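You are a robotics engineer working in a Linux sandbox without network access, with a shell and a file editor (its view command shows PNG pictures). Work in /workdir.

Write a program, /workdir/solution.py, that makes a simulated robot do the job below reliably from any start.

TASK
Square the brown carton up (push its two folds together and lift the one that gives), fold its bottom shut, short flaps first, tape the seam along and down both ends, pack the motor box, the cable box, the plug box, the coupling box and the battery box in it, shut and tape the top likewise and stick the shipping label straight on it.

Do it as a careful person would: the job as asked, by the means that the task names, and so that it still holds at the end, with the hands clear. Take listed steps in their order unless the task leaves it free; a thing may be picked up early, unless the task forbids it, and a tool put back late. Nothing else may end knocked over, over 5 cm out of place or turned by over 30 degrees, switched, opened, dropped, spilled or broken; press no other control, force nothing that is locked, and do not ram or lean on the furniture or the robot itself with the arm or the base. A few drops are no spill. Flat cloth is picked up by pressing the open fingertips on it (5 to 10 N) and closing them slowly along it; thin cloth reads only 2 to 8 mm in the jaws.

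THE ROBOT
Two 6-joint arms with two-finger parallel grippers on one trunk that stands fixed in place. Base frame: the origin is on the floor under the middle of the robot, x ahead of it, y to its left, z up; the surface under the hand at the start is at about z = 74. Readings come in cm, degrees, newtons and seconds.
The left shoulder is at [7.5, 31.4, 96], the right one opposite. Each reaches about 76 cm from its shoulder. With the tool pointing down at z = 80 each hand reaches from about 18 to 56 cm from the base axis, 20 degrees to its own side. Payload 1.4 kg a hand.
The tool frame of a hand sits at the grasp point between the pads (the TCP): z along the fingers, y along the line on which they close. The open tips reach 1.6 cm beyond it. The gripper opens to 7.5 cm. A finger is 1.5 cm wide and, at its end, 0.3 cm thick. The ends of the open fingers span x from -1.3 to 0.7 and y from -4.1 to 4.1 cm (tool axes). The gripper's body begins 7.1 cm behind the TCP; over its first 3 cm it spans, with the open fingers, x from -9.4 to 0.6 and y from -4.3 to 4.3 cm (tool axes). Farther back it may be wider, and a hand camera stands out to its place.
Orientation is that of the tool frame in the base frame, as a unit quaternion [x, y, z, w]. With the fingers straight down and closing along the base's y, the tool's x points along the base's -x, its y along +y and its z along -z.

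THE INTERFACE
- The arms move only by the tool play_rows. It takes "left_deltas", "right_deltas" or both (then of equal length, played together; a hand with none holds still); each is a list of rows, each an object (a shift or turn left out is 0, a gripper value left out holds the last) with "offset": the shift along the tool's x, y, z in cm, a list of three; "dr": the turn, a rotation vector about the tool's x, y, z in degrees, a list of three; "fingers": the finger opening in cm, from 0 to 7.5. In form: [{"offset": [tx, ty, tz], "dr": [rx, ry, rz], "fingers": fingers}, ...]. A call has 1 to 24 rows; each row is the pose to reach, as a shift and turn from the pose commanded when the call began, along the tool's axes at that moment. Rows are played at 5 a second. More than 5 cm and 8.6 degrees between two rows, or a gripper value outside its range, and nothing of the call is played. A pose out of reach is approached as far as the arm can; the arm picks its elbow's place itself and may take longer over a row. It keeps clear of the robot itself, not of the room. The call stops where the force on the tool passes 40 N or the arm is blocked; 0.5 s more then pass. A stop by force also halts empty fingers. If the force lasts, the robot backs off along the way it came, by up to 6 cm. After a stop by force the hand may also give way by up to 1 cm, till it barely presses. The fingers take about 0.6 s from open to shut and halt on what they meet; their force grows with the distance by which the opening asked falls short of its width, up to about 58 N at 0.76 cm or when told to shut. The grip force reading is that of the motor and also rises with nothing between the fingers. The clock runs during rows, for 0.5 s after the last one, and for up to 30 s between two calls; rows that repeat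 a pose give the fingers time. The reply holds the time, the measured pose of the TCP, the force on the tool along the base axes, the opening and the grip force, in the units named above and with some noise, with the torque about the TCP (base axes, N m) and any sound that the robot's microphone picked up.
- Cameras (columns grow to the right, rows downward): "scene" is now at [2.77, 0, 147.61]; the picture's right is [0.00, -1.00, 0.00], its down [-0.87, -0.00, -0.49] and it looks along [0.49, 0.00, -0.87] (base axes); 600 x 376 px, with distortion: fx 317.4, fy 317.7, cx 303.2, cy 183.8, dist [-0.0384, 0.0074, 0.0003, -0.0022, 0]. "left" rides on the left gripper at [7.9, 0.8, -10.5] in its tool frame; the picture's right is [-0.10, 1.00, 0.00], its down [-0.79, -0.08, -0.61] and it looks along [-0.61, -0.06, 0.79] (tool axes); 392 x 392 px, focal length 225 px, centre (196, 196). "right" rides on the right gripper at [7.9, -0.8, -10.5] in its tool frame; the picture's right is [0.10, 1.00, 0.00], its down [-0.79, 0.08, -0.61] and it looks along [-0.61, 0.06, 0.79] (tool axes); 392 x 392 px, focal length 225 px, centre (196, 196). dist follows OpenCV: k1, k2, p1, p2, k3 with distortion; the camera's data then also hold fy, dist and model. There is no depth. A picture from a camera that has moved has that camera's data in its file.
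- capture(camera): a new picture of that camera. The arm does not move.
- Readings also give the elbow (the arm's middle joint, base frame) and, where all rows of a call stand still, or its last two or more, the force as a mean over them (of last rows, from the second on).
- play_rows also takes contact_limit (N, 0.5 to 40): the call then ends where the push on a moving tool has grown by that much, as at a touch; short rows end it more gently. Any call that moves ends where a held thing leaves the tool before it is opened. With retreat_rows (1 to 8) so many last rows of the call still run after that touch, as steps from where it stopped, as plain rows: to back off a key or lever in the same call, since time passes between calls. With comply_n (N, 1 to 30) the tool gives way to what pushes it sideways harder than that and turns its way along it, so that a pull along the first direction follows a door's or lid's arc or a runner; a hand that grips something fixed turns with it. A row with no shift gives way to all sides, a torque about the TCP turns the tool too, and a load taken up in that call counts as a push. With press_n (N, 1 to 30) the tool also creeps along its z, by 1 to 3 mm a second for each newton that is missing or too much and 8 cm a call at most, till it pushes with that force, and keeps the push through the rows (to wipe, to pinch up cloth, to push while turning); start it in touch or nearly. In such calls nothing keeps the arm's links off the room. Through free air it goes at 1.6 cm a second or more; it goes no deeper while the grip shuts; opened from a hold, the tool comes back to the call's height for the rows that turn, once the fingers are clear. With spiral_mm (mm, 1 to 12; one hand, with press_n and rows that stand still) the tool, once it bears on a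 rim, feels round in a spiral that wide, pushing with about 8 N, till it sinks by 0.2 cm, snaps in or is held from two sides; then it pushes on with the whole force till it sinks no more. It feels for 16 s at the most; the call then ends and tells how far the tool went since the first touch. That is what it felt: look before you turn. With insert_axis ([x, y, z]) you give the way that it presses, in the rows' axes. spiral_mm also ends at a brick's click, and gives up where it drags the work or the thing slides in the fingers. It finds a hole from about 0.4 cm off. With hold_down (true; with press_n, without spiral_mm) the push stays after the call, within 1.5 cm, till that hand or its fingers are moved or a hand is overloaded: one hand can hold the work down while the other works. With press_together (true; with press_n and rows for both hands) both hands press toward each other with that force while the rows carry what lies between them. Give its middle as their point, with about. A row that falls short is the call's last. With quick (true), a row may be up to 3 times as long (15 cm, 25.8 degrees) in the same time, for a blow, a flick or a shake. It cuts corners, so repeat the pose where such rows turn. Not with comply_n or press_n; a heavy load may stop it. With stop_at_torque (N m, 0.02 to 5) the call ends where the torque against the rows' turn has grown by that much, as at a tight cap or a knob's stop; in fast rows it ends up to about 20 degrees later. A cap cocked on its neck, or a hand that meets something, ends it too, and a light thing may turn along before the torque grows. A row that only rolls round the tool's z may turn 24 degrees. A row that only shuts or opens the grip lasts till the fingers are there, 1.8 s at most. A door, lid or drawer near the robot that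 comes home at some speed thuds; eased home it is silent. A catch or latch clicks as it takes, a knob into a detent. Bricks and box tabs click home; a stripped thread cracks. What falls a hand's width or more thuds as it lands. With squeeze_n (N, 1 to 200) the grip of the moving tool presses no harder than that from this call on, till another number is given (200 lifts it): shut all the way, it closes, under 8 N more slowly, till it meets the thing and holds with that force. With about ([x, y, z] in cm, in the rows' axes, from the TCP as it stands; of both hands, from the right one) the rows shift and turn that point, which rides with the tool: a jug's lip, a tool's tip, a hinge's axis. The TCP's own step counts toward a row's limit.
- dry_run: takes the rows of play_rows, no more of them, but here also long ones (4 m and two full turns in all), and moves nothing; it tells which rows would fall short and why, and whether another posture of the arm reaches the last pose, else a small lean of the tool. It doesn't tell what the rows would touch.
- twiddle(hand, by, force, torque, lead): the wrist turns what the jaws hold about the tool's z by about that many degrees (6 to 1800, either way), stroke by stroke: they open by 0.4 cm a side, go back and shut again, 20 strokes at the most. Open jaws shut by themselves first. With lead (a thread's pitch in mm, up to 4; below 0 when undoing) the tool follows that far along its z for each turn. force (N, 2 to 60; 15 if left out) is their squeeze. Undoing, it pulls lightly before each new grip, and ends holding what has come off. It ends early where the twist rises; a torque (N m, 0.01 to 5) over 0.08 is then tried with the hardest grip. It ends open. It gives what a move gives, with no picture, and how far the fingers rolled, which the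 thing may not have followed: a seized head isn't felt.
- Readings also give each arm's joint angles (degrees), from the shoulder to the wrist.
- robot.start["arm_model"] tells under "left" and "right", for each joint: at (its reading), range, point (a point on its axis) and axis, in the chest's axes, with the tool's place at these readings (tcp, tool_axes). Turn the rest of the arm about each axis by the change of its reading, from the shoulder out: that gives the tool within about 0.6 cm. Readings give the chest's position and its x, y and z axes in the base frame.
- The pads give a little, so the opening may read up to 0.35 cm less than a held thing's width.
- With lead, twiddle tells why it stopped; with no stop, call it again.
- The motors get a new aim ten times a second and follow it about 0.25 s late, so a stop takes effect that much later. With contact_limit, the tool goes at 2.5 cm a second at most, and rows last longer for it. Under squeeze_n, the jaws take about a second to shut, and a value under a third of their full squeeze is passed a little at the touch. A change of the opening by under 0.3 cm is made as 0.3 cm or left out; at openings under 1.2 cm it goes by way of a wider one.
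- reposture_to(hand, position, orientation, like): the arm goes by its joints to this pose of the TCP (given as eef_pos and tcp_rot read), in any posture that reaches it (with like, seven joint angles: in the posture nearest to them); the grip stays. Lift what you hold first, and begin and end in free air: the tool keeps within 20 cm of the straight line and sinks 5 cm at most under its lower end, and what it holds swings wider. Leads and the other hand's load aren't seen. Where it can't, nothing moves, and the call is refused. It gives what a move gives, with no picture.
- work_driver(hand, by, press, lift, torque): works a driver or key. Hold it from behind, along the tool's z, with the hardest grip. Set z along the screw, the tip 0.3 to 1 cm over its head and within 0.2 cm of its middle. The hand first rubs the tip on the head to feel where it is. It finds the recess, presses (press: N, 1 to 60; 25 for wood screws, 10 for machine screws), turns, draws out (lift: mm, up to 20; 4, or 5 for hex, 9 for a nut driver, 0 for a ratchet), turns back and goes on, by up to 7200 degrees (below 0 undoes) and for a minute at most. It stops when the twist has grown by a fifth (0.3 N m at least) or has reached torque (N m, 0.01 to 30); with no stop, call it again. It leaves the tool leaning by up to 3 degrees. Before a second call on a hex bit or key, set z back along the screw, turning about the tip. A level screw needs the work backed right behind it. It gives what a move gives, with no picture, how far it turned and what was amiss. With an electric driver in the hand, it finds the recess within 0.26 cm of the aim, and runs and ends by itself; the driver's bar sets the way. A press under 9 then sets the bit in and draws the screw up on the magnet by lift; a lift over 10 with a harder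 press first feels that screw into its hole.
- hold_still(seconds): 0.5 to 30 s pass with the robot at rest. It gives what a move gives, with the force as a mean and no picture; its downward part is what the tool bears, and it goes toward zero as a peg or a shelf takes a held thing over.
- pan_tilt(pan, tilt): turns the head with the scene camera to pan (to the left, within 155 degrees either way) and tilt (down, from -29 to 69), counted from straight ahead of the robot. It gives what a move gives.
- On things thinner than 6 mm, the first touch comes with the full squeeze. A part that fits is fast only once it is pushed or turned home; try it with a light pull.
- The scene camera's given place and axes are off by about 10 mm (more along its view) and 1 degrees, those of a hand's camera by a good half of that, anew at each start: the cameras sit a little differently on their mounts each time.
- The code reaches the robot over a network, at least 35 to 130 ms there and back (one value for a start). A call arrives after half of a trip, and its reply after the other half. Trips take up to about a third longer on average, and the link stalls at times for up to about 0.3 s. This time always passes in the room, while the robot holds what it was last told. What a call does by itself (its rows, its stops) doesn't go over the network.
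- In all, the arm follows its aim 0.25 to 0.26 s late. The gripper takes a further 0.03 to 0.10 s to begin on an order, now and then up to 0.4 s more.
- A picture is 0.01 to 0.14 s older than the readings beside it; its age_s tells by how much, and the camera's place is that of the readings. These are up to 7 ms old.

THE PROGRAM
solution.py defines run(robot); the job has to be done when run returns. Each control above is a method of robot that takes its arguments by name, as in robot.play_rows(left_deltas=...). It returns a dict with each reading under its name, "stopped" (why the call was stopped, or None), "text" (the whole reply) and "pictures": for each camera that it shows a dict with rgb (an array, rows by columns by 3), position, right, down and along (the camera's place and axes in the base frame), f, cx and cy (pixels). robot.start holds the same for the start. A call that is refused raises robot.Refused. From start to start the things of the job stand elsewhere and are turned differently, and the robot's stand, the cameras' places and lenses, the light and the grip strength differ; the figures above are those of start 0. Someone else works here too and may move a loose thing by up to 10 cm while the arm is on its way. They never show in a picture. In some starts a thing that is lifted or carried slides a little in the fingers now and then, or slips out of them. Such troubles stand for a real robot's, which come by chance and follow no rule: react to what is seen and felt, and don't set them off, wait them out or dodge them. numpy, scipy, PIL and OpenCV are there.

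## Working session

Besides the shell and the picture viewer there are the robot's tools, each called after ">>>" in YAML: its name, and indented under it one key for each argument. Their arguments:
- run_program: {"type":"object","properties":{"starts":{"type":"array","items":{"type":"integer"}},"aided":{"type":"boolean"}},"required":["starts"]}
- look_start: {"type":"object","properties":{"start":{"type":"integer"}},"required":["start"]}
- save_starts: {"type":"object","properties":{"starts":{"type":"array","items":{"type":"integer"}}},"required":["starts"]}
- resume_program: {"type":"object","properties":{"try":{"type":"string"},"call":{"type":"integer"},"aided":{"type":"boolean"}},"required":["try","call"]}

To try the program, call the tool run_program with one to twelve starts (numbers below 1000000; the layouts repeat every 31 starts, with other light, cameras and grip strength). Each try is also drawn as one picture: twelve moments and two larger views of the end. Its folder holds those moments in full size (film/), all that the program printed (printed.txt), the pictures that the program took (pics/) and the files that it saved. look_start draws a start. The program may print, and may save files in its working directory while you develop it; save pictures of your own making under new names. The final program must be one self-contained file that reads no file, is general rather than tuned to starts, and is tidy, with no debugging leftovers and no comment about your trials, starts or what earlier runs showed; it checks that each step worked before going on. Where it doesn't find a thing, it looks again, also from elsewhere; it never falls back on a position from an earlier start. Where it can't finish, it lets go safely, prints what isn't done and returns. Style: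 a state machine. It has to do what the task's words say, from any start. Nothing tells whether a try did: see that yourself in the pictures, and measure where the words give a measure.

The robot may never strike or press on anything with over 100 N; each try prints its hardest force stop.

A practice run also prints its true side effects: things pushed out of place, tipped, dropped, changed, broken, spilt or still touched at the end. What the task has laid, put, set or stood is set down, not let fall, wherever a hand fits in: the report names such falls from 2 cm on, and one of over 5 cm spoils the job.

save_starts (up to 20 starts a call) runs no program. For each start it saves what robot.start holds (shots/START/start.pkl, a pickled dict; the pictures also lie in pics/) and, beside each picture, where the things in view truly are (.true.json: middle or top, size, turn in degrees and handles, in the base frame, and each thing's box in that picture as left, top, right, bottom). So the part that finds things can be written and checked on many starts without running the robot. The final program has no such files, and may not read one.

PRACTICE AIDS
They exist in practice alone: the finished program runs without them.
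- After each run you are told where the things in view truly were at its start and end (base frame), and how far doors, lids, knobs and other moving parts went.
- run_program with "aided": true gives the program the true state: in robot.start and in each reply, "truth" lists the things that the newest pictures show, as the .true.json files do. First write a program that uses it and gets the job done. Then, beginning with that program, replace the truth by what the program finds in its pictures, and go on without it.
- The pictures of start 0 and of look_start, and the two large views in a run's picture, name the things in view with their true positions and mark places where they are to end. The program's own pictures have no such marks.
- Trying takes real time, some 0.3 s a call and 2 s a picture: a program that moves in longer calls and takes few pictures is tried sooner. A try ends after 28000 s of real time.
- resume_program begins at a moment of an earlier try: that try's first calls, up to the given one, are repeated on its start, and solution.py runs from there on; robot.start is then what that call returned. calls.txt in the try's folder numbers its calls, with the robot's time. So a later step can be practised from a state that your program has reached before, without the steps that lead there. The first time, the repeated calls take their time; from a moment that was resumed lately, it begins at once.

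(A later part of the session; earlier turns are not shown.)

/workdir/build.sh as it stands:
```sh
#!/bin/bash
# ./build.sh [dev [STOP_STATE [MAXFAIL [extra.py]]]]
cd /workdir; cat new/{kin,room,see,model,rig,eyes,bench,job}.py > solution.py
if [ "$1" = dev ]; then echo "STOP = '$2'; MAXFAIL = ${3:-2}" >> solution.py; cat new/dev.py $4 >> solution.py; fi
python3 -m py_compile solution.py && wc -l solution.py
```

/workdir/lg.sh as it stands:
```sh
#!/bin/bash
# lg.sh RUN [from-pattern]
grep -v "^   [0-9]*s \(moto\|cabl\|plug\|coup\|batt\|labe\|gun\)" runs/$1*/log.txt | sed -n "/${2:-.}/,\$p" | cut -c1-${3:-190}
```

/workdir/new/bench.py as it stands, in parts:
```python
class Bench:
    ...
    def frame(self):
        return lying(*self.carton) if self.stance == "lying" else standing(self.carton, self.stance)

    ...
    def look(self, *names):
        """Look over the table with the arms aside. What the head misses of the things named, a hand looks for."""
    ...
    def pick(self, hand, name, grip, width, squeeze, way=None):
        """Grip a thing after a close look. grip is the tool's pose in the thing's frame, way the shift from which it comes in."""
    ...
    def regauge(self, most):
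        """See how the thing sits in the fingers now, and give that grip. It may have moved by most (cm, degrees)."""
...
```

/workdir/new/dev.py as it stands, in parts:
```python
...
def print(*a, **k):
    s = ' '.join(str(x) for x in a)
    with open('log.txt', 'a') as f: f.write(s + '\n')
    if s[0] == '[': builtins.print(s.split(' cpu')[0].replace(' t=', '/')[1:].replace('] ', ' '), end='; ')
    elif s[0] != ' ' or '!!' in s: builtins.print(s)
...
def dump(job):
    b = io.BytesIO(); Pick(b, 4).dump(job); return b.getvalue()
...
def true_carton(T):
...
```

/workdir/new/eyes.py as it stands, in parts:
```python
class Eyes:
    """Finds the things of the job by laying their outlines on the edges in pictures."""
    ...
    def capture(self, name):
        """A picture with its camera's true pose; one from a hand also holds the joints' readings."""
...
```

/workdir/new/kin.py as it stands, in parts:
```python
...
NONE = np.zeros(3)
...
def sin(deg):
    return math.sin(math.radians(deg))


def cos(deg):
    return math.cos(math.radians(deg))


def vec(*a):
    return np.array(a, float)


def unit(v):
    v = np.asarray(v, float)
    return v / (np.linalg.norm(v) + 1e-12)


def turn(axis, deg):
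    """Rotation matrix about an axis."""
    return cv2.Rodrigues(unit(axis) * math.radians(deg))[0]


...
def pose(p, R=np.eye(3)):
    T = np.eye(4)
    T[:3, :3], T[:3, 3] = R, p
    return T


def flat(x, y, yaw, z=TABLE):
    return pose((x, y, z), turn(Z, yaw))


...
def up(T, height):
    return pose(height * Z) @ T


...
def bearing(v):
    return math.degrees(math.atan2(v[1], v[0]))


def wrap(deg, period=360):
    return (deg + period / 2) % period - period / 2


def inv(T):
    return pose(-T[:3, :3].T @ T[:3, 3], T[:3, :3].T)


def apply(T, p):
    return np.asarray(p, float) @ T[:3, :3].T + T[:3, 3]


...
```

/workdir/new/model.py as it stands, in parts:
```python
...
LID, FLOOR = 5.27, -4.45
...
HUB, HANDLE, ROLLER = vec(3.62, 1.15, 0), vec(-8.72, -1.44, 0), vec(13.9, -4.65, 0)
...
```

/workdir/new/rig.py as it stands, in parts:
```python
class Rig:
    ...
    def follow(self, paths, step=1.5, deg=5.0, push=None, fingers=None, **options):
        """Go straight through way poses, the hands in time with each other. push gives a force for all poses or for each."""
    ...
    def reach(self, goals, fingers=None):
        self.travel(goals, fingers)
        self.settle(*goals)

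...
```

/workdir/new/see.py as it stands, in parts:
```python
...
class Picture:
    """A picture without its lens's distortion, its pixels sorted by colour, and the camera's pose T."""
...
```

```bash
cd /workdir; ./lg.sh 091 . 220; python3 lastpics.py 091 scene:-1; cat lastpics.py
```

```text
[332 t=581] tape_bottom cpu1
   334s carton [ 43   0 -30  93  51  94  48  78]  q0.86
   335s carton [ 43   0 -30  93  51  95  48  78]  q0.85
   337H gun(37 -46 35)e(2.1 1.0 0.0 3) q0.68
   348 held gun [ 0.1 -0.1 -0.2] [-0.2  0.2 -0.5] q0.90
   351 aim [15.   0.  -5.3] [0. 0. 0.] read [15.1  0.2 -5.2] true [15.7 -1.8 -5. ] 93 F [ 9.  5. -2.] None None
   356 aim [13.5 -0.1 -1.7] [-7.  -0.   0.7] read [13.1  0.1 -1.7] true [14.3 -1.6 -1.6] 93 F [ 7. -3. -8.] rip, rip None
   358 aim [12.  -0.2  1.6] [-0.5 -0.   0. ] read [11.5  0.1  1.4] true [12.1 -1.6  1.5] 95 F [8. 6. 1.] None None
   360 aim [ 2.  -0.2  1.2] [-1. -0. -8.] read [ 1.8 -0.1  1. ] true [ 2.1 -1.1  1.3] 100 F [5. 4. 6.] rip, rip, rip None
   363 aim [-4.  -0.1  1.2] [-1. -0. -8.] read [-4.6  0.2  1.2] true [-4.1 -0.5  1.4] 120 F [2. 5. 5.] None None
   365 aim [-10.5  -0.3   1.1] [-1. -0. -7.] read [-10.8   0.2   1.4] true [-9.8 -0.4  1.4] 149 F [1. 0. 5.] snap, rip ([42.6, -1.7, 92.1], -34.0)
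   369 aim [-11.5  -0.4   1.1] [-1. -0. -6.] read [-11.6  -0.2   1.5] true [-10.7  -0.9   1.3] 152 F [ 4. -5.  2.] None ([42.6, -1.7, 92.1], -34.0)
   371 aim [-13.   -0.3   0.8] [-0.7 -0.  -3. ] read [-14.3   0.3  -0.4] true [-13.5  -0.3  -0.9] 148 F [ 3. -4. -5.] None ([42.6, -1.7, 92.1], -34.0)
   373 aim [-13.5  -0.5  -1.6] [ 7.   0.  -0.5] read [-13.2  -0.8  -2.2] true [-12.9  -1.2  -2.8] 149 F [-6.  0. -1.] rip ([42.6, -1.7, 92.1], -34.0)
   375 aim [-13.5  -0.   -5.1] [ 8.   0.  -0.7] read [-13.1  -0.1  -5.4] true [-13.   -0.5  -6.2] 148 F [-9. -1. -1.] rip ([42.6, -1.7, 92.1], -34.0)
   377 aim [-23.   0.  -4.] [0. 0. 0.] read [-23.1   0.5  -3.4] true [-23.    0.3  -4. ] 120 F [-1.  0. -8.] snap ([42.6, -1.7, 92.1], -34.0)
   392s carton [ 43   0 -30  93  90  90  92  90]  q0.77
   393 taped [47. 36.  0.  1.  2. 37. 59. 59. 59. 60. 61.]
Could not tape the bottom: the tape does not hold the whole seam.
[398 t=694] tape_bottom cpu8
import cv2,glob,numpy as np,sys
d=sys.argv[1]; items=[]
for a in sys.argv[2:]:
    cam,i=a.split(':'); f=sorted(glob.glob(f'runs/{d}*/pics/*_{cam}.png'))[int(i)]; im=cv2.imread(f)
    im=cv2.resize(im[50:290,190:430],(480,480),interpolation=cv2.INTER_CUBIC) if cam=='scene' else cv2.resize(im,(480,480))
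    cv2.putText(im,f.split('/')[-1],(4,16),0,0.5,(0,255,255),1); items.append(im)
while len(items)>3 and len(items)%3: items.append(items[0]*0)
cv2.imwrite('view/a.png',np.vstack([np.hstack(items[k:k+3]) for k in range(0,len(items),3)]))
```

View /workdir/view/a.png

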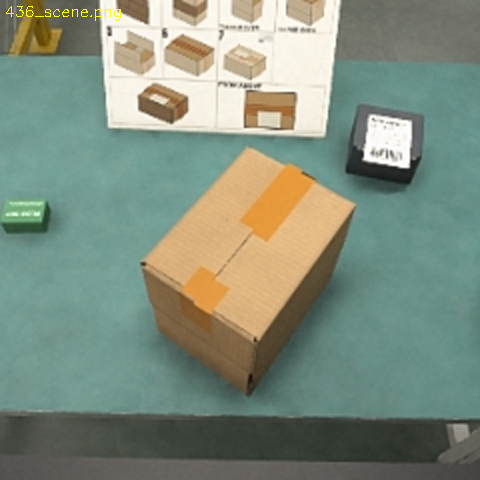

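```bash
cd /workdir; cat > exp/t6.py <<'E'
def patch(job):
    globals()['JOB']=job
    job.tape_bottom=lambda: trial(job)
def trial(self):
    bench, rig = self.bench, self.rig
    bench.look("gun")
    bench.pick("right", "gun", self.TAPING_GRIP, 2.1, 200)
    top = up(bench.frame(), LID)
    def gun_at(x, y, z, pitch, roll=0, yaw=0):
        R = turn(Z,yaw)@turn(X,roll)@np.column_stack([vec(-cos(pitch), 0, -sin(pitch)), vec(sin(pitch), 0, -cos(pitch)), -Y])
        return top @ pose(vec(x, y, z) - R @ ROLLER, R) @ bench.hold[2]
    rig.reach({"right": gun_at(10, 0, 5, 105)})
    bench.regauge((1.5, 10))
    def true():
        self.eyes.capture('scene'); T=rig.robot.truth; t=T.get('red tape gun'); G=rig.now['right']@inv(bench.hold[2])
        F,_=true_carton(T)
        if not t or F is None: return '-'
        S=inv(flat(*F[:2,3],bearing(top[:3,0])+wrap(bearing(F[:3,0])-bearing(top[:3,0]),180),top[2,3]))
        c=vec(*t['centre']); d=unit(t['handles'][0]-c); d0=G[:3,:3]@unit(vec(-9.3,-1.7,0)); w=np.cross(d0,d)
        P=S@pose(c,turn(w,math.degrees(math.asin(np.linalg.norm(w))))@G[:3,:3])
        return '%s axle %s'%(apply(P,(14.1,-5,0)),np.degrees(P[:3,2])[[0,2]])
    for y,f,roll,yaw in TESTS:
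        rig.reach({"right": gun_at(10, y, 3, 105, roll, yaw)})
        rig.follow({"right":[gun_at(10,y,1.15,105,roll,yaw),gun_at(9,y,1.15,105,roll,yaw)]},step=1,push={"right":[NONE,top[:3,:3]@vec(-1,0,-f)]})
        h=[str(rig.robot.last.get('heard'))]
        rig.follow({"right":[gun_at(-3,y,1.15,115,roll,yaw)]},step=1,push={"right":[top[:3,:3]@vec(-1,0,-f)]})
        h.append(str(rig.robot.last.get('heard')))
        s=true(); Fz=rig.robot.last['right_force'][2]
        rig.follow({"right":[gun_at(-3,y,3,115,roll,yaw),gun_at(-10,y,7,120,roll,yaw)]})
        h.append(str(rig.robot.last.get('heard')))
        print('T y%.1f f%d r%d yw%d'%(y,f,roll,yaw),s,Fz,h)
    return 'turn_upright'
TESTS=[(y,8,0,0) for y in (-0.7,0,0.6,1.2,-1.5,-2.1,-2.7)]+[(-0.7,f,0,0) for f in (6,4,2,11)]+[(-0.7,8,r,0) for r in (-5,5,-10,10)]+[(-0.7,8,0,w) for w in (-10,10)]
E
./build.sh dev turn_upright 1 "exp/t6.py"; tail -3 runs/091_start38/calls.txt
```

```text
1987 solution.py
393 691.6 s play_rows
394 692.4 s play_rows
395 693.5 s hold_still
```

>>> resume_program:
  try: "091_start38"
  call: 395
  aided: true

```text
start 38: the program crashed; ended at 695 s after 1 calls; force stops 0; side effects: none; picture: runs/092_start38/film.png
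truly, at the start (base frame, cm): brown carton middle [49.9, 11.3, 74.2], turned -105.0 degrees; motor box middle [30.9, 48.3, 76.1], turned 88.0 degrees; brown carton inside top [45.6, 12.5, 82.8], turned -105.0 degrees; cable box middle [42.6, 48.2, 75.8], turned -124.0 degrees; plug box middle [70.8, 36.2, 75.6], turned 92.0 degrees; coupling box middle [72.4, 18.5, 76.0], turned 102.0 degrees; battery box middle [64.1, 27.1, 75.3], turned 130.0 degrees; shipping label middle [71.2, -26.2, 81.5], turned -102.0 degrees; brown carton back bottom flap middle [36.5, -2.7, 75.2], turned to 0.0 degrees (shut 90.0, open 0.0); brown carton back wall middle [45.6, -5.1, 75.2], turned to 178.0 degrees (shut 90.0, open 0.0); brown carton front bottom flap middle [40.8, 13.7, 74.2], turned to 0.0 degrees (shut 90.0, open 0.0); brown carton left bottom flap middle [42.1, 17.0, 74.9], turned to 0.0 degrees (shut 90.0, open 0.0); brown carton back top flap middle [54.6, -7.5, 75.2], turned to 0.0 degrees (shut 90.0, open 0.0); brown carton left wall middle [50.8, 14.7, 74.9], turned to 2.0 degrees (shut 90.0, open 0.0); brown carton front top flap middle [59.0, 9.0, 74.2], turned to 0.0 degrees (shut 90.0, open 0.0); brown carton left top flap middle [59.5, 12.5, 74.9], turned to 0.0 degrees (shut 90.0, open 0.0)
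truly, at the end (base frame, cm): brown carton middle [37.8, -9.0, 87.6], turned -34.0 degrees; motor box middle [30.9, 48.3, 76.1], turned 88.0 degrees; brown carton inside top [42.6, -1.7, 92.1], turned -34.0 degrees; cable box middle [42.6, 48.2, 75.8], turned -124.0 degrees; plug box middle [57.8, 35.7, 75.6], turned 92.0 degrees; coupling box middle [50.8, 63.3, 76.0], turned 127.0 degrees; battery box middle [55.6, 47.1, 75.3], turned 110.0 degrees; shipping label middle [71.2, -26.2, 81.5], turned -102.0 degrees; red tape gun middle [35.1, -47.3, 76.9], turned 31.0 degrees
truly, parts that move: brown carton back bottom flap turns from 90 (shut) to 0 (open) degrees: 0 at the start, 0 to 90.4 on the way, 90.3 at the end; brown carton back wall turns from 90 (shut) to 0 (open) degrees: 178 at the start, 92.3 to 178 on the way, 92.3 at the end; brown carton front bottom flap turns from 90 (shut) to 0 (open) degrees: 0 at the start, 0 to 90.3 on the way, 90.3 at the end; brown carton left bottom flap turns from 90 (shut) to 0 (open) degrees: 0 at the start, 0 to 90.8 on the way, 90.8 at the end; brown carton back top flap turns from 90 (shut) to 0 (open) degrees: 0 at the start, 0 to 1 on the way, 0.4 at the end; brown carton left wall turns from 90 (shut) to 0 (open) degrees: 2 at the start, 2 to 87.7 on the way, 87.7 at the end; brown carton front top flap turns from 90 (shut) to 0 (open) degrees: 0 at the start, 0 to 1.3 on the way, 1.3 at the end; brown carton left top flap turns from 90 (shut) to 0 (open) degrees: 0 at the start, 0 to 0 on the way, 0 at the end
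Traceback (most recent call last):
  File "solution.py", line 1941, in run
    try: job.run()
         ~~~~~~~^^
  File "solution.py", line 1244, in run
    self.step()
    ~~~~~~~~~^^
  File "solution.py", line 1936, in stepped
    checkpoint(job, job.state + ' cpu%.0f' % time.process_time())
    ~~~~~~~~~~^^^^^^^^^^^^^^^^^^^^^^^^^^^^^^^^^^^^^^^^^^^^^^^^^^^
  File "solution.py", line 1867, in checkpoint
    with open('log3.pkl', 'ab') as f: pickle.dump((key(r.last), r.n, dump(job)), f)
                                                                     ~~~~^^^^^
  File "solution.py", line 1859, in dump
    b = io.BytesIO(); Pick(b, 4).dump(job); return b.getvalue()
                      ~~~~~~~~~~~~~~~^^^^^
AttributeError: Can't get local object 'patch.<locals>.<lambda>'
```

```bash
cd /workdir; sed -i 's/    job.tape_bottom=lambda: trial(job)/    Job.tape_bottom=trial/' exp/t6.py; ./build.sh dev turn_upright 1 "exp/t6.py"
```

```text
1987 solution.py
```

>>> resume_program:
  try: "091_start38"
  call: 395
  aided: true

```text
start 38: the program ran to its end; ended at 943 s after 142 calls; force stops 0; side effects: pk gun is still touched; picture: runs/093_start38/film.png
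truly, at the start (base frame, cm): brown carton middle [49.9, 11.3, 74.2], turned -105.0 degrees; motor box middle [30.9, 48.3, 76.1], turned 88.0 degrees; brown carton inside top [45.6, 12.5, 82.8], turned -105.0 degrees; cable box middle [42.6, 48.2, 75.8], turned -124.0 degrees; plug box middle [70.8, 36.2, 75.6], turned 92.0 degrees; coupling box middle [72.4, 18.5, 76.0], turned 102.0 degrees; battery box middle [64.1, 27.1, 75.3], turned 130.0 degrees; shipping label middle [71.2, -26.2, 81.5], turned -102.0 degrees; brown carton back bottom flap middle [36.5, -2.7, 75.2], turned to 0.0 degrees (shut 90.0, open 0.0); brown carton back wall middle [45.6, -5.1, 75.2], turned to 178.0 degrees (shut 90.0, open 0.0); brown carton front bottom flap middle [40.8, 13.7, 74.2], turned to 0.0 degrees (shut 90.0, open 0.0); brown carton left bottom flap middle [42.1, 17.0, 74.9], turned to 0.0 degrees (shut 90.0, open 0.0); brown carton back top flap middle [54.6, -7.5, 75.2], turned to 0.0 degrees (shut 90.0, open 0.0); brown carton left wall middle [50.8, 14.7, 74.9], turned to 2.0 degrees (shut 90.0, open 0.0); brown carton front top flap middle [59.0, 9.0, 74.2], turned to 0.0 degrees (shut 90.0, open 0.0); brown carton left top flap middle [59.5, 12.5, 74.9], turned to 0.0 degrees (shut 90.0, open 0.0)
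truly, at the end (base frame, cm): brown carton middle [37.8, -8.9, 87.6], turned -34.0 degrees; motor box middle [30.9, 48.3, 76.1], turned 88.0 degrees; cable box middle [42.6, 48.2, 75.8], turned -124.0 degrees; plug box middle [57.8, 35.7, 75.6], turned 92.0 degrees; coupling box middle [50.8, 63.3, 76.0], turned 127.0 degrees; battery box middle [55.6, 47.1, 75.3], turned 110.0 degrees; red tape gun middle [31.5, 4.5, 115.1], turned -17.0 degrees; brown carton left bottom flap middle [36.3, 2.3, 92.3], turned to 90.7 degrees (shut 90.0, open 0.0); brown carton front bottom flap middle [40.2, -5.3, 92.7], turned to 90.3 degrees (shut 90.0, open 0.0); brown carton left wall middle [32.8, 4.9, 87.6], turned to 87.7 degrees (shut 90.0, open 0.0); brown carton back bottom flap middle [45.6, 1.6, 92.7], turned to 90.0 degrees (shut 90.0, open 0.0); brown carton left top flap middle [32.8, 4.9, 78.7], turned to 0.0 degrees (shut 90.0, open 0.0); brown carton front top flap middle [37.9, -8.9, 78.3], turned to 1.0 degrees (shut 90.0, open 0.0)
truly, parts that move: brown carton back bottom flap turns from 90 (shut) to 0 (open) degrees: 0 at the start, 0 to 90.3 on the way, 90 at the end; brown carton back wall turns from 90 (shut) to 0 (open) degrees: 178 at the start, 178 to 178 on the way, 178 at the end; brown carton front bottom flap turns from 90 (shut) to 0 (open) degrees: 0 at the start, 0 to 90.3 on the way, 90.3 at the end; brown carton left bottom flap turns from 90 (shut) to 0 (open) degrees: 0 at the start, 0 to 90.8 on the way, 90.7 at the end; brown carton back top flap turns from 90 (shut) to 0 (open) degrees: 0 at the start, 0 to 0 on the way, 0 at the end; brown carton left wall turns from 90 (shut) to 0 (open) degrees: 2 at the start, 2 to 87.7 on the way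, 87.7 at the end; brown carton front top flap turns from 90 (shut) to 0 (open) degrees: 0 at the start, 0 to 1.3 on the way, 1 at the end; brown carton left top flap turns from 90 (shut) to 0 (open) degrees: 0 at the start, 0 to 0 on the way, 0 at the end
399/694 tape_bottom; T y-0.7 f8 r0 yw0 [-3.9  0.7  1.4] axle [ 6.  -1.8] 4.8 ['rip', 'rip, rip, rip', 'snap']
T y0.0 f8 r0 yw0 [-3.7  1.3  1.4] axle [ 5.6 -1.4] 4.8 ['None', 'None', 'None']
T y0.6 f8 r0 yw0 [-3.9  1.9  1.4] axle [ 6.1 -1.7] 4.6 ['None', 'None', 'None']
T y1.2 f8 r0 yw0 [-3.9  2.6  1.4] axle [ 6.  -1.8] 3.4 ['None', 'None', 'None']
T y-1.5 f8 r0 yw0 [-3.7 -0.2  1.4] axle [ 5.5 -1.5] 5.6 ['rip', 'rip, rip, rip', 'snap']
T y-2.1 f8 r0 yw0 [-3.6 -0.8  1.4] axle [ 5.7 -1.4] 4.3 ['rip', 'rip, rip, rip', 'snap']
T y-2.7 f8 r0 yw0 [-3.5 -1.5  1.4] axle [ 5.8 -1.3] 5.7 ['rip', 'rip, rip, rip', 'snap']
T y-0.7 f6 r0 yw0 [-3.8  0.7  1.4] axle [ 6.3 -1.7] 3.7 ['rip', 'rip, rip, rip', 'snap']
T y-0.7 f4 r0 yw0 [-4.1  0.7  1.4] axle [ 6.2 -1.8] 2.3 ['None', 'rip, rip, rip', 'None']
T y-0.7 f2 r0 yw0 [-4.3  0.7  1.4] axle [ 6.5 -1.6] 1.6 ['rip', 'snap', 'None']
T y-0.7 f11 r0 yw0 [-3.5  0.4  1.3] axle [ 5.5 -0.9] 3.6 ['rip', 'rip, rip, rip', 'snap']
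T y-0.7 f8 r-5 yw0 [-3.7  0.6  1.4] axle [5.7 3.2] 5.3 ['rip', 'rip, rip, rip', 'snap']
T y-0.7 f8 r5 yw0 [-3.9  0.5  1.5] axle [ 5.6 -6.4] 4.1 ['rip', 'rip, rip, rip', 'snap']
T y-0.7 f8 r-10 yw0 [-3.9  0.8  1.5] axle [5.3 7.9] 6.0 ['rip', 'rip, rip, rip', 'None']
T y-0.7 f8 r10 yw0 [-3.8  0.3  1.5] axle [  5.8 -10.9] 3.2 ['rip', 'rip, rip, rip', 'snap']
T y-0.7 f8 r0 yw-10 [-3.8  0.6  1.4] axle [-4.4 -1.5] 5.0 ['rip', 'rip, rip, rip', 'None']
T y-0.7 f8 r0 yw10 [-3.7  0.3  1.3] axle [15.3 -0.8] 4.2 ['rip', 'rip, rip, rip', 'snap']
540/943 turn_upright;
```

```bash
cd /workdir
cat > exp/t7.py <<'E'
_init=Picture.__init__
def init(s,pic,teal=None):
    _init(s,pic,teal); globals()['RAW']=pic
Picture.__init__=init
_cap=Eyes.capture
def cap(e,name):
    p=_cap(e,name); g=e.rig
    with open('cap.pkl','ab') as f: pickle.dump(dict(n=g.robot.n,name=name,raw=RAW,teal=e.teal[name],seat=e.seat,slack=dict(g.slack),motors=dict(g.motors),bias=dict(g.bias),readings=getattr(p,'readings',None),truth=g.robot.truth,model=g.robot.start['arm_model'],chest=g.robot.start['chest position']),f)
    return p
Eyes.capture=cap
E
./build.sh dev stage_gun 1 "exp/t7.py"
```

```text
1964 solution.py
```

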